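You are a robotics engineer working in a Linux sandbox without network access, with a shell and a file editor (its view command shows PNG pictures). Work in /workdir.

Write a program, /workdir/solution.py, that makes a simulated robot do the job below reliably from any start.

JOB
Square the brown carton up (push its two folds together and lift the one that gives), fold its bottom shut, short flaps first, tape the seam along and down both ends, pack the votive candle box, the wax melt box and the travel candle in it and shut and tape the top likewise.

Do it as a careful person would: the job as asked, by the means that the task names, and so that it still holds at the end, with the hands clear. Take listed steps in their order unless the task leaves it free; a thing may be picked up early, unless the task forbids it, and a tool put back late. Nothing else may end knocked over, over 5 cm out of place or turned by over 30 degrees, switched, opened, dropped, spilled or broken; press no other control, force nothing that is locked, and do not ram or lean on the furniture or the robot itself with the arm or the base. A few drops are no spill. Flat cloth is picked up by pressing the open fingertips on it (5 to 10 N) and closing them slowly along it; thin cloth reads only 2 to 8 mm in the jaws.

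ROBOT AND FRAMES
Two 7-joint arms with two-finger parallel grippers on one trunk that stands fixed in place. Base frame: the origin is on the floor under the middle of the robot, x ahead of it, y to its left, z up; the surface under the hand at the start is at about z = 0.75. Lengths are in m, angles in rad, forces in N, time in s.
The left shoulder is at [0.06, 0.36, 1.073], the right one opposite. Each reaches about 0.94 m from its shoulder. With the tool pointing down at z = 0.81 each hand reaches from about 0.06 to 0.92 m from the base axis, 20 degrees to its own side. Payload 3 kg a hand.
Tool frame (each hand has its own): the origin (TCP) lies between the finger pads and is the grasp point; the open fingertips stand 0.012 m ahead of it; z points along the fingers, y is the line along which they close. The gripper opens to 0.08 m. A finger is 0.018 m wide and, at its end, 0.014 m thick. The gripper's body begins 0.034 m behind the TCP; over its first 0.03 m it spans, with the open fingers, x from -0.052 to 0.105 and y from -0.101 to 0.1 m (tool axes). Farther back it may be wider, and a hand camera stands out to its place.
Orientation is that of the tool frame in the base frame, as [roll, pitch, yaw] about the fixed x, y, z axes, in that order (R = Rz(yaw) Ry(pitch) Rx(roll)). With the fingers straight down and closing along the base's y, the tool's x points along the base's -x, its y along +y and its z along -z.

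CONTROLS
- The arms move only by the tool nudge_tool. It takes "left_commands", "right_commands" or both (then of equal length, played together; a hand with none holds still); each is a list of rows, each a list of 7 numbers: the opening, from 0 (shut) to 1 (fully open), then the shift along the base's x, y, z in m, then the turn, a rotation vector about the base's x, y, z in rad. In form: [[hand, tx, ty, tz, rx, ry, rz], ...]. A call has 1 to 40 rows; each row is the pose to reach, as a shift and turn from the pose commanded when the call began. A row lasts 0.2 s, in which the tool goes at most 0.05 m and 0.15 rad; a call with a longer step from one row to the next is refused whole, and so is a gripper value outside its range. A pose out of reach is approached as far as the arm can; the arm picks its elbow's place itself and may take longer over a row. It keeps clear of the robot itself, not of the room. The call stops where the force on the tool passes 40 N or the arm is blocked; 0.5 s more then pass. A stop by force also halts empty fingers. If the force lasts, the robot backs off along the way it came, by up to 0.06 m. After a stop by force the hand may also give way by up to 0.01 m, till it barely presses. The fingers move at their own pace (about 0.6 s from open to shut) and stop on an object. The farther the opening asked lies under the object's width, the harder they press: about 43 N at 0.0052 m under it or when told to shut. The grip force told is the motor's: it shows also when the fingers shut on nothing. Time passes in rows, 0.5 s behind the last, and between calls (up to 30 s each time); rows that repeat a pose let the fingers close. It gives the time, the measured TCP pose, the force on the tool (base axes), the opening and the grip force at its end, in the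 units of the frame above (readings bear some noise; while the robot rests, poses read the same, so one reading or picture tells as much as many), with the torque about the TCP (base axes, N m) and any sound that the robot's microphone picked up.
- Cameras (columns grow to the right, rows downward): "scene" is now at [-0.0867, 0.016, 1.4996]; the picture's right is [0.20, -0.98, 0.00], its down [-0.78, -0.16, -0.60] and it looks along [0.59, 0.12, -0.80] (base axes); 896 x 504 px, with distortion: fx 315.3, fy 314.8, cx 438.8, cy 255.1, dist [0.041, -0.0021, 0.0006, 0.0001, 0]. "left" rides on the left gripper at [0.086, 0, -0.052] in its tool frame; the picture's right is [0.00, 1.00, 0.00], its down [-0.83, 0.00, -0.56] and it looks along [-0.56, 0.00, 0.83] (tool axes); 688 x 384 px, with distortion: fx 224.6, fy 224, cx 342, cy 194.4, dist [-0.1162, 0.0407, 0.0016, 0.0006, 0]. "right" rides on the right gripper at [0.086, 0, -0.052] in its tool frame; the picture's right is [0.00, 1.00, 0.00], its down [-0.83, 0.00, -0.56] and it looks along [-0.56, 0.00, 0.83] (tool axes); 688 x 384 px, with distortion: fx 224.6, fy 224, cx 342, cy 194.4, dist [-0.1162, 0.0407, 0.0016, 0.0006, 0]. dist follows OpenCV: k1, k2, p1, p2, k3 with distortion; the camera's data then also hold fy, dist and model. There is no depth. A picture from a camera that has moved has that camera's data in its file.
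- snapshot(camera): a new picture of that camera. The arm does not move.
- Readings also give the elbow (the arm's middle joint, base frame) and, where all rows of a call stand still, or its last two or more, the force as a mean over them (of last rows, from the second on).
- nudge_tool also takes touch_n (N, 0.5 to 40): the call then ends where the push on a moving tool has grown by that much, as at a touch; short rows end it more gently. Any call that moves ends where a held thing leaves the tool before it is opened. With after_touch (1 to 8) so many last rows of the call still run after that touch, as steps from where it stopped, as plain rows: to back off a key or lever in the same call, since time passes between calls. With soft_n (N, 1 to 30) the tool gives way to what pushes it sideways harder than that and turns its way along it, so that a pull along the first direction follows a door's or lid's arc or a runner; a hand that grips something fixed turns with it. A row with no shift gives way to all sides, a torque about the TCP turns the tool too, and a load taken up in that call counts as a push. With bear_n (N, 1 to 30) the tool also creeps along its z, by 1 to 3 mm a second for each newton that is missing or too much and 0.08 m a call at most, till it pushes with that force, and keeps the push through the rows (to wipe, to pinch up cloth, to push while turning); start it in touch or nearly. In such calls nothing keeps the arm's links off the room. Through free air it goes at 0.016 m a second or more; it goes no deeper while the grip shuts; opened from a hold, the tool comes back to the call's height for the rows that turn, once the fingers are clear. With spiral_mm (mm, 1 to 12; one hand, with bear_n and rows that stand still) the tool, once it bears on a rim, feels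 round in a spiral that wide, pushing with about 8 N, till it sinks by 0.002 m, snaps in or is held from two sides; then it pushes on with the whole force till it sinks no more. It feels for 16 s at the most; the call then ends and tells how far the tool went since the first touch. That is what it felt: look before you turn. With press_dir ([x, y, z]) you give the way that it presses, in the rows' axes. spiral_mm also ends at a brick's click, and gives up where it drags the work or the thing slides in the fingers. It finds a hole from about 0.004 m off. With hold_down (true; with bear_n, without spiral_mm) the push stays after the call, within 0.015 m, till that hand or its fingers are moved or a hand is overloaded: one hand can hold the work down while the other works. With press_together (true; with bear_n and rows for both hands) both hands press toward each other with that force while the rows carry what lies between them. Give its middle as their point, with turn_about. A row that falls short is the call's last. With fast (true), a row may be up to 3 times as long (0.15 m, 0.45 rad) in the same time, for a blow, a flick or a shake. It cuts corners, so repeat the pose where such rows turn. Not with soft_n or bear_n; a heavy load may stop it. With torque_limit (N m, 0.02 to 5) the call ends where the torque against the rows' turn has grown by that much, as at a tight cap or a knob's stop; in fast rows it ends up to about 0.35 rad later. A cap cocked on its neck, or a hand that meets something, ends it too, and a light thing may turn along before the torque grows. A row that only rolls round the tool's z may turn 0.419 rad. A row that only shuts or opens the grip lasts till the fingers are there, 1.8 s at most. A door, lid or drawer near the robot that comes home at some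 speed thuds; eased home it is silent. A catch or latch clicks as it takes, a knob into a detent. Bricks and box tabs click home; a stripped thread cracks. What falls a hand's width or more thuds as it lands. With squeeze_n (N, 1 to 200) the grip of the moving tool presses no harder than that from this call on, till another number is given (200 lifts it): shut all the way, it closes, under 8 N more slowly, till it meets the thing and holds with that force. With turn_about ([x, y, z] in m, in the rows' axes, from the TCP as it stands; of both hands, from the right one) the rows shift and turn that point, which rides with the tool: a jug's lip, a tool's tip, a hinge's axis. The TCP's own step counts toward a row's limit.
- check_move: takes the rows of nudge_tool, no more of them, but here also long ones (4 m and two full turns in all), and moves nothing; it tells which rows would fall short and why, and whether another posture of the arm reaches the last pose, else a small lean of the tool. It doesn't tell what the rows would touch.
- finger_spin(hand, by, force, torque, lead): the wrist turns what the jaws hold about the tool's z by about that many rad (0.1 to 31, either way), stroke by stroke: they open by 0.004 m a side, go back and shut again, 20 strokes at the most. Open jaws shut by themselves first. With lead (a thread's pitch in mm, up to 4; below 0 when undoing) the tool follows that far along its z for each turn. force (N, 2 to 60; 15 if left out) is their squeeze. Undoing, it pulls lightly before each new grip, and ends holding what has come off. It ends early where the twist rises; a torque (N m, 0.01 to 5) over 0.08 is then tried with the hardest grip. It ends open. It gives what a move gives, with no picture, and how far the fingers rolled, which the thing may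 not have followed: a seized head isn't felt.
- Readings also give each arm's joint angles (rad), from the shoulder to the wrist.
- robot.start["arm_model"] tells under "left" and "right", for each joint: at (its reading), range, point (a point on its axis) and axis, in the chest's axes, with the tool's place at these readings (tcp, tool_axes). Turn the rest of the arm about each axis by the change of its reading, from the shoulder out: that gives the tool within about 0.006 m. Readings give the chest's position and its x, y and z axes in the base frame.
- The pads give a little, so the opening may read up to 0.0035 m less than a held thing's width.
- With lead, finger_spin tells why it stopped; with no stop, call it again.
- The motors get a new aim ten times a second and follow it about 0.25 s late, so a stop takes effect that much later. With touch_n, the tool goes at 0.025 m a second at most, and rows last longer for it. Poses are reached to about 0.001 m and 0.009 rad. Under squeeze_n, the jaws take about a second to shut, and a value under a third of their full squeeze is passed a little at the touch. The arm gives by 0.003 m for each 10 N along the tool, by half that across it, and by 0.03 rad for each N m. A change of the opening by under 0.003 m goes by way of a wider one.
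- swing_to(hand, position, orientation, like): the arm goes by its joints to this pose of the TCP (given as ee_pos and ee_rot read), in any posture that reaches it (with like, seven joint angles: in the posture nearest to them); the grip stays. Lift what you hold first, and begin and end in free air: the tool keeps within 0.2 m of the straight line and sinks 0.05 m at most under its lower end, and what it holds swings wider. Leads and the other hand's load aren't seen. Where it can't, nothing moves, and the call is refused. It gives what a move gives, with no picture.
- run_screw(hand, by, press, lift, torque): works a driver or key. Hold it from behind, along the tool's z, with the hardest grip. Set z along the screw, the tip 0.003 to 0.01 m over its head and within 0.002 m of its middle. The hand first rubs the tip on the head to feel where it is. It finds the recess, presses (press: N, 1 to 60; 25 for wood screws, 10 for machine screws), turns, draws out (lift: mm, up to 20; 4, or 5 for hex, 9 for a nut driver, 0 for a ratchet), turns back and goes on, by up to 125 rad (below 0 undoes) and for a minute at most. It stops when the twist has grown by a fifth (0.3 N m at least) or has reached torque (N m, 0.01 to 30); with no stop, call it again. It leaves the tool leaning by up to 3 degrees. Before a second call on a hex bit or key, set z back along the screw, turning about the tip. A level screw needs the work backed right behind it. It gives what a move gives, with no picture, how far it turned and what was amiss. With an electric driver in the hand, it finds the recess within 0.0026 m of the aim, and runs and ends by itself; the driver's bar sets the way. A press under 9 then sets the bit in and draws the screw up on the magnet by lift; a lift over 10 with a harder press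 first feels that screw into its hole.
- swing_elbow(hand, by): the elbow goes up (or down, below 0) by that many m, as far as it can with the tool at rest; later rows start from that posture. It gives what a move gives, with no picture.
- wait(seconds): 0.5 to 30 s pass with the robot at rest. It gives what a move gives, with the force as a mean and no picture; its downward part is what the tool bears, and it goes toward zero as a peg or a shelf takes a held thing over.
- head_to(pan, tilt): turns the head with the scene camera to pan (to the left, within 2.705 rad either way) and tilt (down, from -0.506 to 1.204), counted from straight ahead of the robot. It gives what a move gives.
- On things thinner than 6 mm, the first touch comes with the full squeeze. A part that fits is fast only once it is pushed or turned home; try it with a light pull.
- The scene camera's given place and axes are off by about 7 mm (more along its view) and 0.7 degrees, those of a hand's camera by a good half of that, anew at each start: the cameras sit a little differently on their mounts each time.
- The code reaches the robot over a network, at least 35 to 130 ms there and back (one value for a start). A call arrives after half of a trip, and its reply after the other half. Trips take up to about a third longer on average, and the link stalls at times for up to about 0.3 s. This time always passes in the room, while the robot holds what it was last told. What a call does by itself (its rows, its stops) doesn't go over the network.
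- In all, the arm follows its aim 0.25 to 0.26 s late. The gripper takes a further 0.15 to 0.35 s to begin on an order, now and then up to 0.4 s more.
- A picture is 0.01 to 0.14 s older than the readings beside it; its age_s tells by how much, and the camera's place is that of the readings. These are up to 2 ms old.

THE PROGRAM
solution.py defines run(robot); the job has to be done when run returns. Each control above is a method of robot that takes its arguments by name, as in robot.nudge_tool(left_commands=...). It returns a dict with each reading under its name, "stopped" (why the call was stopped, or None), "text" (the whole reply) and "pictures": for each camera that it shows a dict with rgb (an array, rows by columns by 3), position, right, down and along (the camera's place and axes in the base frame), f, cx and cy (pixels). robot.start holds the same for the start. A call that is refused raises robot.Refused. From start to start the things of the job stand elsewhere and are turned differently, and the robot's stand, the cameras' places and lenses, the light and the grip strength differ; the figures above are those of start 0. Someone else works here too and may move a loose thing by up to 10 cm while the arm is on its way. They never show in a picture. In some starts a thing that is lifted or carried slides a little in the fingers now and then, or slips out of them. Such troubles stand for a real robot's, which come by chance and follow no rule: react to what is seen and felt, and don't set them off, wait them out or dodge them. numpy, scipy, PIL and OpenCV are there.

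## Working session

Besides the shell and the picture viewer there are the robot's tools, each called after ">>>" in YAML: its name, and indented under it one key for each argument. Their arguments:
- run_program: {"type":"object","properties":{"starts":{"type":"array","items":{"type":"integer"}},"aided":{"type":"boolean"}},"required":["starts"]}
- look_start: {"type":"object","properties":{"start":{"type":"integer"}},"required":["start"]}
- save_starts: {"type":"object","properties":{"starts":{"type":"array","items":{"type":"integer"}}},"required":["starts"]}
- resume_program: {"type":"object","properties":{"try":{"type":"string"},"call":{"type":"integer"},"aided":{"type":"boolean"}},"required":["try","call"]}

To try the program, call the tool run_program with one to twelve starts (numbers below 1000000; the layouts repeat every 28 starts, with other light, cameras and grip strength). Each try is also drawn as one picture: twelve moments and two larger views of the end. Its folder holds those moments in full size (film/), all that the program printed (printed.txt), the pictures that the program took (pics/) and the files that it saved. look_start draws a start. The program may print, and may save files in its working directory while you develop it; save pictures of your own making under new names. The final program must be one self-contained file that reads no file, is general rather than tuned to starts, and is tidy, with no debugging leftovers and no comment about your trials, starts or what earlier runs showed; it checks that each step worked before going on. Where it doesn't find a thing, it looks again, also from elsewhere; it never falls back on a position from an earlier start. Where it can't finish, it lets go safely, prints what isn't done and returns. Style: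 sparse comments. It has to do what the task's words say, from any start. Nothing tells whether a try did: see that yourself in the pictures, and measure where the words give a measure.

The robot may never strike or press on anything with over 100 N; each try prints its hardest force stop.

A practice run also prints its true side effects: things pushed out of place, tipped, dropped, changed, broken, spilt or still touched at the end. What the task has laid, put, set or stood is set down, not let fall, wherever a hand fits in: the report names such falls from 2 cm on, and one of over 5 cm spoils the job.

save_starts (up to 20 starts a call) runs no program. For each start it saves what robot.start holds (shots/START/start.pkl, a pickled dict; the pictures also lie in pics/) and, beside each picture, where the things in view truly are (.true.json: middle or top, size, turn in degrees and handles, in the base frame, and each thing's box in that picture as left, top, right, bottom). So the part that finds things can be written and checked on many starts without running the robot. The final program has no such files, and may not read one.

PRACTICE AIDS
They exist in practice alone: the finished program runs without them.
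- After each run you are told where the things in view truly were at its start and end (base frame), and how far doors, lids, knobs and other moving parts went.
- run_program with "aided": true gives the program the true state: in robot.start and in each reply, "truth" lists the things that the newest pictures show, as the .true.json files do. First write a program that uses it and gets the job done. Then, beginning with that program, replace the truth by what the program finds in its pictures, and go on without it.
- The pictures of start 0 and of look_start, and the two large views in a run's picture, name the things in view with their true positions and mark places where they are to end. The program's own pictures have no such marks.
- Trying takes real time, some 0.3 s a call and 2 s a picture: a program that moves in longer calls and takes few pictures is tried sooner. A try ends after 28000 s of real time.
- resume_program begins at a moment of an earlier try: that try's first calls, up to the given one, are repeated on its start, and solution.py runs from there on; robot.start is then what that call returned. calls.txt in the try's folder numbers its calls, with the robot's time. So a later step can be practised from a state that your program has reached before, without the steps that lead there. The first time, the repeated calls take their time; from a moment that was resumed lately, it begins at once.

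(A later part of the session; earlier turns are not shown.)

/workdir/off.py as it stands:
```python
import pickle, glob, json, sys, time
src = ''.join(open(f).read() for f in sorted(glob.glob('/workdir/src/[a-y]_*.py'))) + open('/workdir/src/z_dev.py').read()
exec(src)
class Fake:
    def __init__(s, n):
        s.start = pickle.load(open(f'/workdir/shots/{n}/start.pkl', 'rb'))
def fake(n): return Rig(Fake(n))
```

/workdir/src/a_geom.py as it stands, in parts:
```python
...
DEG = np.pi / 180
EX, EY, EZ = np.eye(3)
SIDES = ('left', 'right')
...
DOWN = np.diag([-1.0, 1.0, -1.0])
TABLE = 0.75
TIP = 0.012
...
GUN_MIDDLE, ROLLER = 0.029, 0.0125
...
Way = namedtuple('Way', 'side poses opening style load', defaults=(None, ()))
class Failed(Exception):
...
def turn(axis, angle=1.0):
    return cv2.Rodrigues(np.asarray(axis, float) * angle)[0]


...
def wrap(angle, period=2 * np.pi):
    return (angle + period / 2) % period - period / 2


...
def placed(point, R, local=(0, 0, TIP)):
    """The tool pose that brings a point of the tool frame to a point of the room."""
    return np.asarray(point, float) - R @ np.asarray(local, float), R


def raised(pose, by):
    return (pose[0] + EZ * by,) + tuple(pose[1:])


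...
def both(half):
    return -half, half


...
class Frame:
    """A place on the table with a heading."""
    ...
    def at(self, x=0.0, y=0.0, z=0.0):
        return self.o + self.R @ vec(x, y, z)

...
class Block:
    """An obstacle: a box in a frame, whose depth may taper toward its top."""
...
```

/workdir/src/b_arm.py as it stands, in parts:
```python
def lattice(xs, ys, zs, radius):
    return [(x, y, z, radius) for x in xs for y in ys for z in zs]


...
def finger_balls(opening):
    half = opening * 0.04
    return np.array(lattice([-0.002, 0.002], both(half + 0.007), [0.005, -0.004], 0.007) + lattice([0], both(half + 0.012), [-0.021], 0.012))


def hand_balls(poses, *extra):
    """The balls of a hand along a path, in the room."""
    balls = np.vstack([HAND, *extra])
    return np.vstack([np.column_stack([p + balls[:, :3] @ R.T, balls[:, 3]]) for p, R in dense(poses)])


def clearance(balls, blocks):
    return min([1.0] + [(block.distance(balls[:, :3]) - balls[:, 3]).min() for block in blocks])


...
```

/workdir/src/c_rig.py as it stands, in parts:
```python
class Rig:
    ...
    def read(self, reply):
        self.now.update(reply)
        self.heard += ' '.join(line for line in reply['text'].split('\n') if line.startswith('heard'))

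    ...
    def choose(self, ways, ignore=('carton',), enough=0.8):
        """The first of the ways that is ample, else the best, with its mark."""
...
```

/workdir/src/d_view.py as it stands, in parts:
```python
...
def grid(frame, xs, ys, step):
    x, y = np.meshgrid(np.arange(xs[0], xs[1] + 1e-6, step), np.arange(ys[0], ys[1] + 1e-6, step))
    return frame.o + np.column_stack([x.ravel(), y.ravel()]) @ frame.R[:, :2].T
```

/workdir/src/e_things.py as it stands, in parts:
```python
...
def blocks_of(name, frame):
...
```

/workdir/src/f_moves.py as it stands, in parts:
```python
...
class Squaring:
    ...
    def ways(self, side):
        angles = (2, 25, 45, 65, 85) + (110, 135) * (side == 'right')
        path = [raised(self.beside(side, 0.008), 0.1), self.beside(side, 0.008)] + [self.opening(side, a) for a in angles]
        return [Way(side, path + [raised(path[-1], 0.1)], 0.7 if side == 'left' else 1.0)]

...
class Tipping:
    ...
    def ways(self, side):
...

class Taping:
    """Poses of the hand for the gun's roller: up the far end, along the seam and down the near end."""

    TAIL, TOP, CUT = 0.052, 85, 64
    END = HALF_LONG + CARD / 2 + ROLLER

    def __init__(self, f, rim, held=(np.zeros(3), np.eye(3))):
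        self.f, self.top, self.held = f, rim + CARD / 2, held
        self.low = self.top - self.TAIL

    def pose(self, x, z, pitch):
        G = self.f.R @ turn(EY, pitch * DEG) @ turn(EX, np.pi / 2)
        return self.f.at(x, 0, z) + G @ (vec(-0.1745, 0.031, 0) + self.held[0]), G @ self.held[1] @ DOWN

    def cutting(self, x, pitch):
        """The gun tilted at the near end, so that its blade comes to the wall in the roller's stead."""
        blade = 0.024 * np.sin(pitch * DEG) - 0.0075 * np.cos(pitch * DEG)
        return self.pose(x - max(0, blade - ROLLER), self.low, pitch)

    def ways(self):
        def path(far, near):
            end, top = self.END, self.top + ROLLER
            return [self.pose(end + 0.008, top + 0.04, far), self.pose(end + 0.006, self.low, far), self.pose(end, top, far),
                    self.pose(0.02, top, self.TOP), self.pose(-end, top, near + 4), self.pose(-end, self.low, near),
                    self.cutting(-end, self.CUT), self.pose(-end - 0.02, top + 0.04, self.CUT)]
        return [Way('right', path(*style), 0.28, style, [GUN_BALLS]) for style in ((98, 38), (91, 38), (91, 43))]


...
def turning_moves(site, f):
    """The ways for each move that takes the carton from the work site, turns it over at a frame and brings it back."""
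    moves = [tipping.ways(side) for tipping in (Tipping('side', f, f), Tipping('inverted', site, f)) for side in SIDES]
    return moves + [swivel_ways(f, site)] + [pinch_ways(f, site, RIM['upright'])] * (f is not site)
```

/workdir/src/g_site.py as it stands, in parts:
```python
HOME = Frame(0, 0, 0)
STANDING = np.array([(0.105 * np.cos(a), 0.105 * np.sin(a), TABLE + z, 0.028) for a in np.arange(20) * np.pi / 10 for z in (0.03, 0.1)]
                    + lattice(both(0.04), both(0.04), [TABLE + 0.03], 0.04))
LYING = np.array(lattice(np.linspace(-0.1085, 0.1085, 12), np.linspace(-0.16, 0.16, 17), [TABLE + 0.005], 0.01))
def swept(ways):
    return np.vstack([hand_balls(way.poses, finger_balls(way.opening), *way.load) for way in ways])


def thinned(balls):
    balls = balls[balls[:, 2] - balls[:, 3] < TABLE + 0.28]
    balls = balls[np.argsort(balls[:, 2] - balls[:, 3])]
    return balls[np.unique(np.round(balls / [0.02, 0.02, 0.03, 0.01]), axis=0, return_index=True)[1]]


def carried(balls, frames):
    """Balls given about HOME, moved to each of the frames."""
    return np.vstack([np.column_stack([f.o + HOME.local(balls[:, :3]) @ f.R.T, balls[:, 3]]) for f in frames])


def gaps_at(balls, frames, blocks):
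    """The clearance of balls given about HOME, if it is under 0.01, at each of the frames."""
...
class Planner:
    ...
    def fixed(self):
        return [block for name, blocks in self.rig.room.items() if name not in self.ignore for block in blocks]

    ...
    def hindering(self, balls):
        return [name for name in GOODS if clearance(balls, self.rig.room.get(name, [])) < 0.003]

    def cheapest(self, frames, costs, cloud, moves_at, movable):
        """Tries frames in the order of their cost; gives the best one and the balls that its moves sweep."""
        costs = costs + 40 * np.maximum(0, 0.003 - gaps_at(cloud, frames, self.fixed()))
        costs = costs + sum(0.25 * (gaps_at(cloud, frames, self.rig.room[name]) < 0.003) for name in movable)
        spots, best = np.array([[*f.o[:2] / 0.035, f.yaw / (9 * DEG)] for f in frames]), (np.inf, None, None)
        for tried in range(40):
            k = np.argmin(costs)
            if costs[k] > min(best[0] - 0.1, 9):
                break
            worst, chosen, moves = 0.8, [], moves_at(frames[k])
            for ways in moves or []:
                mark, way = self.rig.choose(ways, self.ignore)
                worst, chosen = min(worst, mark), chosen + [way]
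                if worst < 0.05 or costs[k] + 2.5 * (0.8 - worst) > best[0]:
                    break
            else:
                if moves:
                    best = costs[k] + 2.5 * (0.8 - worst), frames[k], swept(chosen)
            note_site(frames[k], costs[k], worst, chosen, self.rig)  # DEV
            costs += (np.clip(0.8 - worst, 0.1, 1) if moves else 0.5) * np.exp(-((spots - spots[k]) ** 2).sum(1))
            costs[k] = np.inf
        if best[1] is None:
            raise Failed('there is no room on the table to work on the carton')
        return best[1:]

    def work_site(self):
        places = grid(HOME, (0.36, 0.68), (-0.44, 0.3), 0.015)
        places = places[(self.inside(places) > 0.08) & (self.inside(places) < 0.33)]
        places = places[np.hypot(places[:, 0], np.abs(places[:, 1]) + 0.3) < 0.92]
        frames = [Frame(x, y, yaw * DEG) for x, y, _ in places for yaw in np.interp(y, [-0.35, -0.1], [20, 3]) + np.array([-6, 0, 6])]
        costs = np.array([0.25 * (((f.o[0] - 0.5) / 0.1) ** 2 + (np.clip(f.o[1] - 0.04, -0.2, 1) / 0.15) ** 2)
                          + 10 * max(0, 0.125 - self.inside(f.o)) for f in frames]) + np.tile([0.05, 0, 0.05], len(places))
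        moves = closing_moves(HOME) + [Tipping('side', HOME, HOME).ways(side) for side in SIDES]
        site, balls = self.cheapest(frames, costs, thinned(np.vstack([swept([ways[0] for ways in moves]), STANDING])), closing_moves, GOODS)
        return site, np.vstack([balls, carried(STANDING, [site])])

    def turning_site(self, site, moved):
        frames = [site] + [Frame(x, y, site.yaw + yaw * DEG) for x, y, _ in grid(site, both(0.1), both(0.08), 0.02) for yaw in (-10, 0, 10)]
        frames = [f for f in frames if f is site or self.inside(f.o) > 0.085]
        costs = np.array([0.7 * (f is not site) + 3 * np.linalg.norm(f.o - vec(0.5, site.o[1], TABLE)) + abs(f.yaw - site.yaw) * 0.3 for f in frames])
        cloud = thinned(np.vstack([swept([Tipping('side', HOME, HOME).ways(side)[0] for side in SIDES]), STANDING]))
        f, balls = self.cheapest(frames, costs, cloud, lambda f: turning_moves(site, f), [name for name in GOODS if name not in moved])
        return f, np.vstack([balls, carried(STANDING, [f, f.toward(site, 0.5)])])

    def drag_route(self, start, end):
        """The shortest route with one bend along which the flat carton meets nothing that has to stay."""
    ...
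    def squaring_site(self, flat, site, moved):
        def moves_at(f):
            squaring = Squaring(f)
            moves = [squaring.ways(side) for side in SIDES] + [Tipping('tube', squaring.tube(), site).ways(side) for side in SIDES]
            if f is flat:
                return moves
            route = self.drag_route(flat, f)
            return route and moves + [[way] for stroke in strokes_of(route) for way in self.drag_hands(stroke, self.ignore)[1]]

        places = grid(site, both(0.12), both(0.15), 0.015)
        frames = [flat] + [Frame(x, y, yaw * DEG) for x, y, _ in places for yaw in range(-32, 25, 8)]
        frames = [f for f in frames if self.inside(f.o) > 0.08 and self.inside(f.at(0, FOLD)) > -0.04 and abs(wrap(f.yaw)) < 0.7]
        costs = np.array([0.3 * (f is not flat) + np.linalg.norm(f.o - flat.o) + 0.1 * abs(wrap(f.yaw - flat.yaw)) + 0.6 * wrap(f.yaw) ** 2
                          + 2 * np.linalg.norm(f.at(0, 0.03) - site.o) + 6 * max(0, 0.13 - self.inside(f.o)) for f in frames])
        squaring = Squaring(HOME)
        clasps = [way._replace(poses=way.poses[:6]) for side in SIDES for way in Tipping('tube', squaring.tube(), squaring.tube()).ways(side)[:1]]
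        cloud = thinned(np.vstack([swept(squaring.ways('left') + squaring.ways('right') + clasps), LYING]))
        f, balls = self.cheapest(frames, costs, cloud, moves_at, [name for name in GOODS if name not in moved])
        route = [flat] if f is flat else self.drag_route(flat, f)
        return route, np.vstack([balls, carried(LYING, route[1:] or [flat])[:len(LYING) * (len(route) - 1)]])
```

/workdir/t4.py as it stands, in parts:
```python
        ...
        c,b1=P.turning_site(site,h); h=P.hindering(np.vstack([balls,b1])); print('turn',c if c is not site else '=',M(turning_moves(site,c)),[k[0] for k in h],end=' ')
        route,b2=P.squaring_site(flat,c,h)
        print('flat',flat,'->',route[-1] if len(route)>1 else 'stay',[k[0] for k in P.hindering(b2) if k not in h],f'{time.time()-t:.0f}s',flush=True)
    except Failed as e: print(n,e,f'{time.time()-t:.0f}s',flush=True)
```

```bash
cd /workdir; for r in runs/0{26,27,28,29}*; do echo == $r; cut -c1-120 $r/printed.txt | tail -14; sed -n '/^def run/,$p' $r/solution.py | cut -c1-220 | head -16; done | head -120
```

```text
== runs/026_start37
start [0.1246 0.8653] [-2.9  5.6] 135.0 [0.094, 0.752]
top 133 [0.1216 0.8663] [1.5 1.1] 134.2 [0.094, 0.752]
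top 128 [0.1119 0.8756] [1.  1.1] 128.3 [0.094, 0.752]
top 120 [0.0959 0.8889] [-0.5  0.4] 119.0 [0.095, 0.752]
top 110 [0.0707 0.9015] [0.3 0.1] 106.9 [0.095, 0.752]
top 100 [0.0444 0.9079] [ 0.2 -0.4] 95.6 [0.095, 0.752]
top 90 [0.0211 0.9103] [-0.8  0.3] 88.9 [0.096, 0.752]
top 80 [-0.0035  0.9088] [-0.3 -1. ] 88.9 [0.096, 0.752]
free [-0.0337  0.918 ] [-1.4 -0.4] 88.9 [0.096, 0.752]
20 s [-0.0337  0.918 ] [-0.3  0.7] 88.9 [0.096, 0.752]
def run(robot):
    b=Bot(robot); b.g['right']=1; b.snap('scene')
    def s(t): print(t,b.pos('right')[1:],b.F('right')[1:],round(180-b.T()['brown carton back wall']['now'],1),b.T().get('brown carton',{}).get('centre',[0,0])[1:])
    s('start')
    t=(180-b.T()['brown carton back wall']['now'])*D; p0=b.p['right'].copy(); t0=t
    def go(a,dz=0,dy=0):
        nonlocal t
        ts=np.linspace(t,a*D,5)[1:]; t=a*D
        b.path(right=[(p0+0.14*V(0,np.cos(t0)-np.cos(u),np.sin(u)-np.sin(t0))+[0,dy,dz],) for u in ts],step=0.01); s(f'top {a}')
    go(133); b.last=robot.wait(seconds=3)
    go(128,0.002); go(120,0.004); go(110,0.006,-0.003); go(100,0.007,-0.005); go(90,0.007,-0.005); go(80,0.007,-0.005)
    b.move('right',b.p['right']+[0,-0.03,0.01],step=0.003); still(b); s('free')
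    b.last=robot.wait(seconds=20); s('20 s')
== runs/027_start37
Traceback (most recent call last):
  File "solution.py", line 430, in run
    tip_over(rig, f, 0.104, 0.074, 0.118)
    ~~~~~~~~^^^^^^^^^^^^^^^^^^^^^^^^^^^^^
  File "solution.py", line 411, in tip_over
    rig.reach(s, path, 0.6)
    ~~~~~~~~~^^^^^^^^^^^^^^
  File "solution.py", line 319, in reach
    raise Failed('a pose is out of reach')
<run_path>.Failed: a pose is out of reach
def run(robot):
    rig = Rig(robot); snap(rig); true_room(rig)
    f = Frame(0.441, 0.095, 0)
    rig.room['carton'] = Block(f, (-0.12, 0.12), (-0.09, 0.09), (0, 0.14))
    rig.go({'right': [rig.shifted('right', vec(0, -0.03, 0.08))]})
    del rig.room['carton']
    tip_over(rig, f, 0.104, 0.074, 0.118)
    snap(rig); state(rig)
== runs/028_start37
left [0.6847 0.6844 0.6836] [0.6014 2.1034 0.7456 2.6356 1.9745]
right [1.1359 1.1378 1.1346] [1.16   2.4141 1.711  1.4073 1.9856]
clasp -0.0024 87 FL [-1.2  6.7  0.2] FR [ 1.2 -6.6  1.1] Bf:0 Bk:0 Bl:0 Br:-0 Tk:0 Tl:0 Tr:-0 sq:89
carried 93 FL [-0.7  4.9 -0.4] FR [ 0.1 -5.6 -0.5] Bf:0 Bk:0 Bl:0 Br:-0 Tk:0 Tl:0 Tr:-0 in[0.441, 0.095, 0.917]-90.0 sq:
down 94 FL [0.5 7.2 3.8] FR [ 0.1 -6.9  3.5] Bf:0 Bk:0 Bl:0 Br:-0 Tk:2 Tl:0 Tr:-0 in[0.441, 0.095, 0.911]-90.0 sq:90
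free 97 FL [-0.4 -0.1 -0.2] FR [1.2 0.6 0.7] Bf:0 Bk:0 Bl:0 Br:-0 Tk:2 Tl:0 Tr:-0 in[0.441, 0.095, 0.911]-90.0 sq:90
 97 FL [-0.4 -0.1 -0.2] FR [1.2 0.6 0.7] Bf:0 Bk:0 Bl:0 Br:-0 Tk:2 Tl:0 Tr:-0 in[0.441, 0.095, 0.911]-90.0 sq:90
def run(robot):
    rig = Rig(robot); snap(rig); true_room(rig)
    f = Frame(0.441, 0.095, 0)
    rig.room['carton'] = Block(f, (-0.12, 0.12), (-0.09, 0.09), (0, 0.14))
    rig.go({'right': [rig.shifted('right', vec(0, -0.03, 0.08))]})
    del rig.room['carton']
    tip_over(rig, f, 0.104, 0.074, 0.118)
    snap(rig); state(rig)
== runs/029_start37
at 20 104 FL [-1.4  3.2  3.6] FR [ 0.5 -2.6  4.8] Bf:0 Bk:0 Bl:17 Br:18 Tf:0 Tk:1 Tl:0 Tr:-0 in[0.441, 0.094, 0.911]-90.
   back -5 106 FL [-0.3  0.2  0.6] FR [-0.5 -0.1 -0.2] Bf:0 Bk:0 Bl:4 Br:5 Tf:0 Tk:1 Tl:0 Tr:-0 in[0.441, 0.094, 0.911]-
at 45 109 FL [-0.2  1.6  6.4] FR [-0.8 -1.4  5.3] Bf:0 Bk:0 Bl:39 Br:41 Tf:1 Tk:1 Tl:0 Tr:-0 in[0.441, 0.094, 0.911]-90.
   back -5 112 FL [-0.5  0.2 -0.2] FR [0.  0.4 0.4] Bf:0 Bk:0 Bl:17 Br:18 Tf:1 Tk:1 Tl:0 Tr:-0 in[0.443, 0.095, 0.911]-8
at 70 115 FL [ 0.1  0.4 10.3] FR [ 0.  -0.7  9.7] Bf:0 Bk:0 Bl:52 Br:52 Tf:1 Tk:1 Tl:0 Tr:-0 in[0.443, 0.095, 0.911]-89.
   back 5 119 FL [ 0.4  0.5 -0.8] FR [0.6 0.8 0.1] Bf:0 Bk:0 Bl:24 Br:24 Tf:1 Tk:1 Tl:0 Tr:-0 in[0.443, 0.097, 0.911]-88
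at 90 123 FL [-0.6 -1.9 11.3] FR [ 0.   1.4 13.1] Bf:0 Bk:0 Bl:62 Br:61 Tf:1 Tk:1 Tl:0 Tr:-0 in[0.443, 0.097, 0.911]-88.
   back 25 127 FL [0.2 0.2 0. ] FR [-0.1 -0.4  1. ] Bf:0 Bk:0 Bl:30 Br:29 Tf:1 Tk:1 Tl:0 Tr:-0 in[0.442, 0.098, 0.911]-8
at 110 131 FL [-0.5 -1.7 14. ] FR [-0.3  1.6 12.4] Bf:0 Bk:-0 Bl:82 Br:76 Tf:0 Tk:1 Tl:0 Tr:-0 in[0.443, 0.098, 0.911]-8
   back 45 134 FL [-0.2  0.3  0.5] FR [-0.2  0.3 -0.3] Bf:0 Bk:-0 Bl:41 Br:38 Tf:0 Tk:1 Tl:0 Tr:-0 in[0.442, 0.099, 0.91
at 135 139 FL [-2.   8.4 33.8] FR [ 0.5 -3.1 29.1] Bf:-2 Bk:-1 Bl:77 Br:73 Tf:-1 Tk:3 Tl:0 Tr:-0 in[0.444, 0.099, 0.911]
   back 70 142 FL [0.  3.7 1.4] FR [ 0.3 -3.1  1.1] Bf:-2 Bk:-2 Bl:57 Br:51 Tf:0 Tk:1 Tl:-0 Tr:-0 in[0.443, 0.1, 0.911]-
 144 FL [0.9 0.  0.1] FR [-0.1  0.4 -0.2] Bf:-2 Bk:-2 Bl:42 Br:40 Tf:1 Tk:1 Tl:-0 Tr:-0 in[0.442, 0.1, 0.911]-87.0 sq:87
 164 FL [0.4 0.  0. ] FR [ 0.3  0.  -0.3] Bf:-2 Bk:-2 Bl:42 Br:40 Tf:1 Tk:1 Tl:-0 Tr:-0 in[0.442, 0.1, 0.911]-87.0 sq:87
def run(robot):
    rig = Rig(robot); snap(rig); true_room(rig)
    for n, t in T(rig).items():
        if 'pivot' in t: print(n, t['pivot'], t['centre'], t.get('handles'))
    f = Frame(0.441, 0.0945, 0)
    def at(s, a, gap=0.0):
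        out = OUT[s] * f.y
        r = np.interp(a, [0, 30, 90, 135], [0.05, 0.04, 0.022, 0.02])
        return flap_pose(f.at(0, OUT[s] * 0.1015, 0.167), out, a * DEG, r, leaning(out, np.interp(a, [90, 135], [45, 35]) * DEG, -1), gap)
    for s in SIDES:
        rig.reach(s, [at(s, 0, 0.03)] + [at(s, a) for a in (0, 45, 90, 135)], 0.5)
    rig.go({s: [at(s, 0, 0.005)] for s in SIDES})
    a0 = 0
    for a1 in (20, 45, 70, 90, 110, 135):
        rig.go({s: [at(s, a) for a in np.arange(a0, a1 + 1, 5)] for s in SIDES}, step=0.01); state(rig, f'at {a1}')
        a0 = max(-5, a1 - 65)
```

```bash
cd /workdir; python3 - <<'E'
p='src/f_moves.py'; s=open(p).read()
a=s.index("class Taping")
s=s[:a]+'''def gripping(name, f, lean=0.0, flip=0.0):
    """The tool pose on one of the goods. A shallow grip lets it hang low in the carton, where the hand's body does not fit."""
    tall = GOODS[name][1][2]
    depth = min(0.017 + 0.009 * abs(np.sin(lean * DEG)), tall - 0.008)
    return placed(f.at(0, 0, tall - depth), f.R @ turn(EZ, flip) @ turn(EY, lean * DEG) @ DOWN)


def grips(name, f, leans=(0,)):
    """Hands, openings and ways of gripping that may do for one of the goods, the likelier first."""
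    long, wide, _ = GOODS[name][1]
    flips = sorted(np.arange(8) * np.pi / 4 if long == wide else (0, np.pi), key=lambda flip: abs(wrap(f.yaw + flip)))
    return [(side, opening, (lean, flip)) for lean in leans for opening in (1.0, (wide + 0.011) / 0.08)
            for side in SIDES[::1 if f.o[1] > 0 else -1] for flip in flips]


def moving_ways(name, start, end, height):
    def path(style):
        take, put = gripping(name, start, *style), gripping(name, end, *style)
        return [raised(take, 0.1), take, raised(take, height), raised(put, height), put, raised(put, 0.1)]
    return [Way(side, path(style), opening) for side, opening, style in grips(name, start, (0, -15, 20, 32, 44))]


# Where the goods go along the carton, and what lies under them.
PACKED = {'votive candle box': (0.04, 0.009), 'wax melt box': (0.04, 0.049), 'travel candle': (-0.042, 0.009)}
DEEPEST = 0.053


def packing_ways(name, start, carton):
    """The hand's body goes across the carton, between the short flaps, with its camera toward the middle."""
    x, floor = PACKED[name]
    low = gripping(name, Frame(*carton.at(x)[:2], carton.yaw + np.pi * (x < 0)))
    put = raised(low, max(floor, TABLE + DEEPEST + TIP - low[0][2]))

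    def path(style):
        take = gripping(name, start, *style)
        return [raised(take, 0.1), take, raised(take, 0.2), raised(low, 0.2), put, raised(low, 0.2)]
    return [Way(side, path(style), opening) for side, opening, style in grips(name, start)]


def gun_grip(f):
    return f.at(0, 0, GUN_MIDDLE), f.R @ DOWN


def gun_ways(f):
    return [Way('right', [raised(gun_grip(f), 0.13), gun_grip(f), raised(gun_grip(f), 0.26)], 0.7)]


'''+s[a:]
open(p,'w').write(s)

p='src/g_site.py'; s=open(p).read()
a=s.index("    def cheapest("); b=s.index("        spots, best =")
s=s[:a]+'''    def crowding(self, cloud, frames, moved=()):
        """The cost, at each frame, of what the balls of a cloud would meet."""
        costs = 40 * np.maximum(0, 0.003 - gaps_at(cloud, frames, self.fixed()))
        return costs + sum(0.25 * (gaps_at(cloud, frames, self.rig.room.get(name, [])) < 0.003) for name in GOODS if name not in moved)

    def cheapest(self, frames, costs, moves_at, ignore=None):
        """Tries frames in the order of their cost; gives the best one and the ways that were chosen for its moves."""
'''+s[b:]
s=s.replace("self.rig.choose(ways, self.ignore)\n","self.rig.choose(ways, ignore or self.ignore)\n").replace("frames[k], swept(chosen)","frames[k], chosen")
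s=s.replace("raise Failed('there is no room on the table to work on the carton')","raise Failed('there is no room on the table')")
s=s.replace('''        site, balls = self.cheapest(frames, costs, thinned(np.vstack([swept([ways[0] for ways in moves]), STANDING])), closing_moves, GOODS)
        return site, np.vstack([balls, carried(STANDING, [site])])''','''        cloud = thinned(np.vstack([swept([ways[1 if ways[0].load else 0] for ways in moves]), STANDING]))
        site, chosen = self.cheapest(frames, costs + self.crowding(cloud, frames), closing_moves)
        return site, np.vstack([swept(chosen), carried(STANDING, [site])])''')
s=s.replace('''        f, balls = self.cheapest(frames, costs, cloud, lambda f: turning_moves(site, f), [name for name in GOODS if name not in moved])
        return f, np.vstack([balls, carried''','''        f, chosen = self.cheapest(frames, costs + self.crowding(cloud, frames, moved), lambda f: turning_moves(site, f))
        return f, np.vstack([swept(chosen), carried''')
s=s.replace('''        f, balls = self.cheapest(frames, costs, cloud, moves_at, [name for name in GOODS if name not in moved])
        route = [flat] if f is flat else self.drag_route(flat, f)
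        return route, np.vstack([balls, carried(LYING, route[1:] or [flat])[:len(LYING) * (len(route) - 1)]])
''','''        f, chosen = self.cheapest(frames, costs + self.crowding(cloud, frames, moved), moves_at)
        if f is flat:
            return f, swept(chosen)
        return f, np.vstack([swept(chosen), carried(LYING, self.drag_route(flat, f)[1:])])

    def parking(self, name, start, site, needed, height):
        """A free place for one of the goods, out of the balls that the work needs, from where it can be packed."""
        others = [block for key, blocks in self.rig.room.items() if key != name for block in blocks]
        needed = thinned(needed[needed[:, 2] - needed[:, 3] < TABLE + 0.055])
        places = grid(self.table, (0.05, 0.6), (-1.1, -0.06), 0.02)
        places = places[(np.hypot(places[:, 0] - 0.06, np.abs(places[:, 1]) - 0.36) < 0.76) & (np.linalg.norm(places - start.o, axis=1) < 0.6)]
        turns = {round(wrap(yaw - start.yaw, np.pi), 2) for yaw in (start.yaw, self.table.yaw, self.table.yaw + np.pi / 2)}
        frames = [Frame(*p[:2], start.yaw + by) for p in places for by in (turns if 'box' in name else [0])]
        own = np.array(lattice(np.linspace(-1, 1, 3) * (GOODS[name][1][0] - 0.045) / 2, [0], [TABLE + 0.02], 0.038))
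        frames = [f for f, gap in zip(frames, gaps_at(own, frames, others)) if gap > 0.004 and clearance(needed, blocks_of(name, f)) > 0.012]
        if not frames:
            raise Failed(f'there is no free place for the {name}')
        hand = thinned(hand_balls([gripping(name, HOME)], finger_balls(1.0)))
        costs = np.array([np.linalg.norm(f.o - start.o) + np.linalg.norm(f.o - site.o) + 0.05 * abs(f.yaw - start.yaw) for f in frames])
        costs += np.minimum(0.5, 30 * (0.01 - gaps_at(hand, frames, others))) * ('box' in name)
        return self.cheapest(frames, costs, lambda f: [moving_ways(name, start, f, height), packing_ways(name, f, site)], (name, 'carton'))[0]
''')
open(p,'w').write(s)
p='t4.py'; s=open(p).read()
s=s.replace("route,b2=P.squaring_site","g,b2=P.squaring_site").replace("route[-1] if len(route)>1 else 'stay'","g if g is not flat else 'stay'")
s=s.replace("f'{time.time()-t:.0f}s',flush=True)\n    except","""f'{time.time()-t:.0f}s',end=' ')
        need=np.vstack([balls,b1,b2]); rig.room['carton']=[Block(flat,both(0.1185),both(0.17),(0,0.013))]
        for k in GOODS:
            m=rig.choose(packing_ways(k,at[k],site),(k,'carton',*list(GOODS)[:list(GOODS).index(k)]))[0]
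            if k in P.hindering(need) or m<0.3:
                p=P.parking(k,at[k],site,need,0.08); print(k[0],f'{m:.1f}',at[k],p,f"{rig.choose(moving_ways(k,at[k],p,0.08),(k,))[0]:.1f}",end='; '); rig.room[k]=blocks_of(k,p)
        print(f'{time.time()-t:.0f}s',flush=True)
    except""")
open(p,'w').write(s)
E
export OMP_NUM_THREADS=1 OPENBLAS_NUM_THREADS=1
timeout 570 python3 t4.py q 10 4 11 17 18 6 19 > /tmp/a.txt 2>&1 & timeout 570 python3 t4.py q 27 22 3 13 > /tmp/b.txt 2>&1; wait; cat /tmp/a.txt /tmp/b.txt
```

```text
10 site (0.4200, 0.0850, 3.0) 0.52@0 turn (0.4757, 0.1680, 3.0) 0.82@0 [] flat (0.4695, 0.2071, 0.9) -> stay ['v'] 43s v 1.2 (0.4805, 0.4755, 93.8) (0.5180, 0.4750, 93.8) 1.2; w -9.0 (0.4096, 0.6350, 115.5) (0.4180, 0.4750, 115.5) 0.1; t -4.0 (0.5619, 0.5839, -20.7) (0.5980, 0.4750, -20.7) 0.9; 65s
4 site (0.5850, 0.0850, 3.0) 1.17@0 turn = 1.12@1 [] flat (0.6638, 0.2149, 97.6) -> (0.5968, 0.1457, 0.0) ['v', 'w'] 12s v 1.2 (0.6129, 0.3860, 156.9) (0.6879, 0.3965, 156.9) 1.2; w 1.2 (0.5034, 0.3692, 57.1) (0.5081, 0.4180, 57.1) 1.2; 14s
11 site (0.5100, 0.1150, 3.0) 0.80@0 turn = 0.89@1 [] flat (0.4186, 0.2286, 12.6) -> (0.4627, 0.1576, 0.0) [] 13s t -0.3 (0.5504, 0.6145, -5.2) (0.5692, 0.4191, -5.2) 0.9; 19s
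17 site (0.4950, 0.0700, 3.0) 0.75@0 turn = 0.98@0 [] flat (0.5072, 0.0937, 85.2) -> (0.5053, 0.1607, 8.0) ['v', 'w'] 54s v 1.0 (0.4100, 0.3314, 114.9) (0.3463, 0.3643, 90.2) 1.1; w 1.2 (0.5858, 0.2940, 5.2) (0.6671, 0.2671, 5.2) 1.2; 57s
18 site (0.4800, 0.1750, -3.0) 0.85@1 turn = 0.57@1 [] flat (0.4739, 0.2564, 107.4) -> (0.3901, 0.1797, -32.0) ['w', 't'] 61s v -9.0 (0.4793, 0.5611, 134.7) (0.5430, 0.4950, 134.7) 1.0; w 0.0 (0.3182, 0.4403, 103.5) (0.4230, -0.1450, 103.5) 0.6; t 1.1 (0.4572, 0.4655, -0.1) (0.4430, 0.5150, -0.1) 1.1; 181s
6 site (0.4950, 0.0400, 3.0) 0.85@1 turn = 1.12@0 [] flat (0.5418, 0.0831, -39.4) -> (0.4501, 0.0376, 0.0) [] 21s 23s
19 site (0.5700, 0.0550, 3.0) 0.95@3 turn = 0.95@3 [] flat (0.6376, 0.1354, 0.5) -> (0.5834, 0.0857, 0.0) [] 11s 12s
27 site (0.4050, 0.1000, -3.0) 0.26@1 turn (0.4649, 0.0969, -3.0) 0.93@1 [] flat (0.4044, 0.1449, -34.0) -> stay [] 46s w -0.0 (0.3209, 0.4081, 65.9) (0.3330, 0.3600, 90.0) 1.2; 52s
22 site (0.5850, -0.3050, 16.9) 0.83@3 turn (0.5409, -0.2975, 26.9) 0.72@1 [] flat (0.6644, -0.3986, -30.1) -> (0.5613, -0.3376, 24.0) [] 36s t -9.0 (0.8630, -0.0480, 0.0) (0.8085, -0.4846, 0.0) 1.1; 42s
3 site (0.4800, -0.3500, 14.0) 0.81@7 turn (0.4994, -0.3452, 24.0) 0.72@2 [] flat (0.6134, -0.3098, -59.2) -> (0.5116, -0.3726, 0.0) ['v'] 120s v 1.2 (0.6893, -0.0836, 48.8) (0.7244, -0.0546, 48.8) 1.2; w -9.0 (0.8382, -0.0758, 158.0) (0.7802, -0.1399, 158.0) 0.5; t -9.0 (0.8667, -0.1798, -6.1) (0.6066, -0.5909, -6.1) 1.1; 140s
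13 site (0.5850, -0.3200, 24.0) 0.68@12 turn = 0.40@0 [] flat (0.5896, -0.3646, -31.8) -> (0.6520, -0.3230, 24.0) [] 135s 13 there is no room on the table 147s
```

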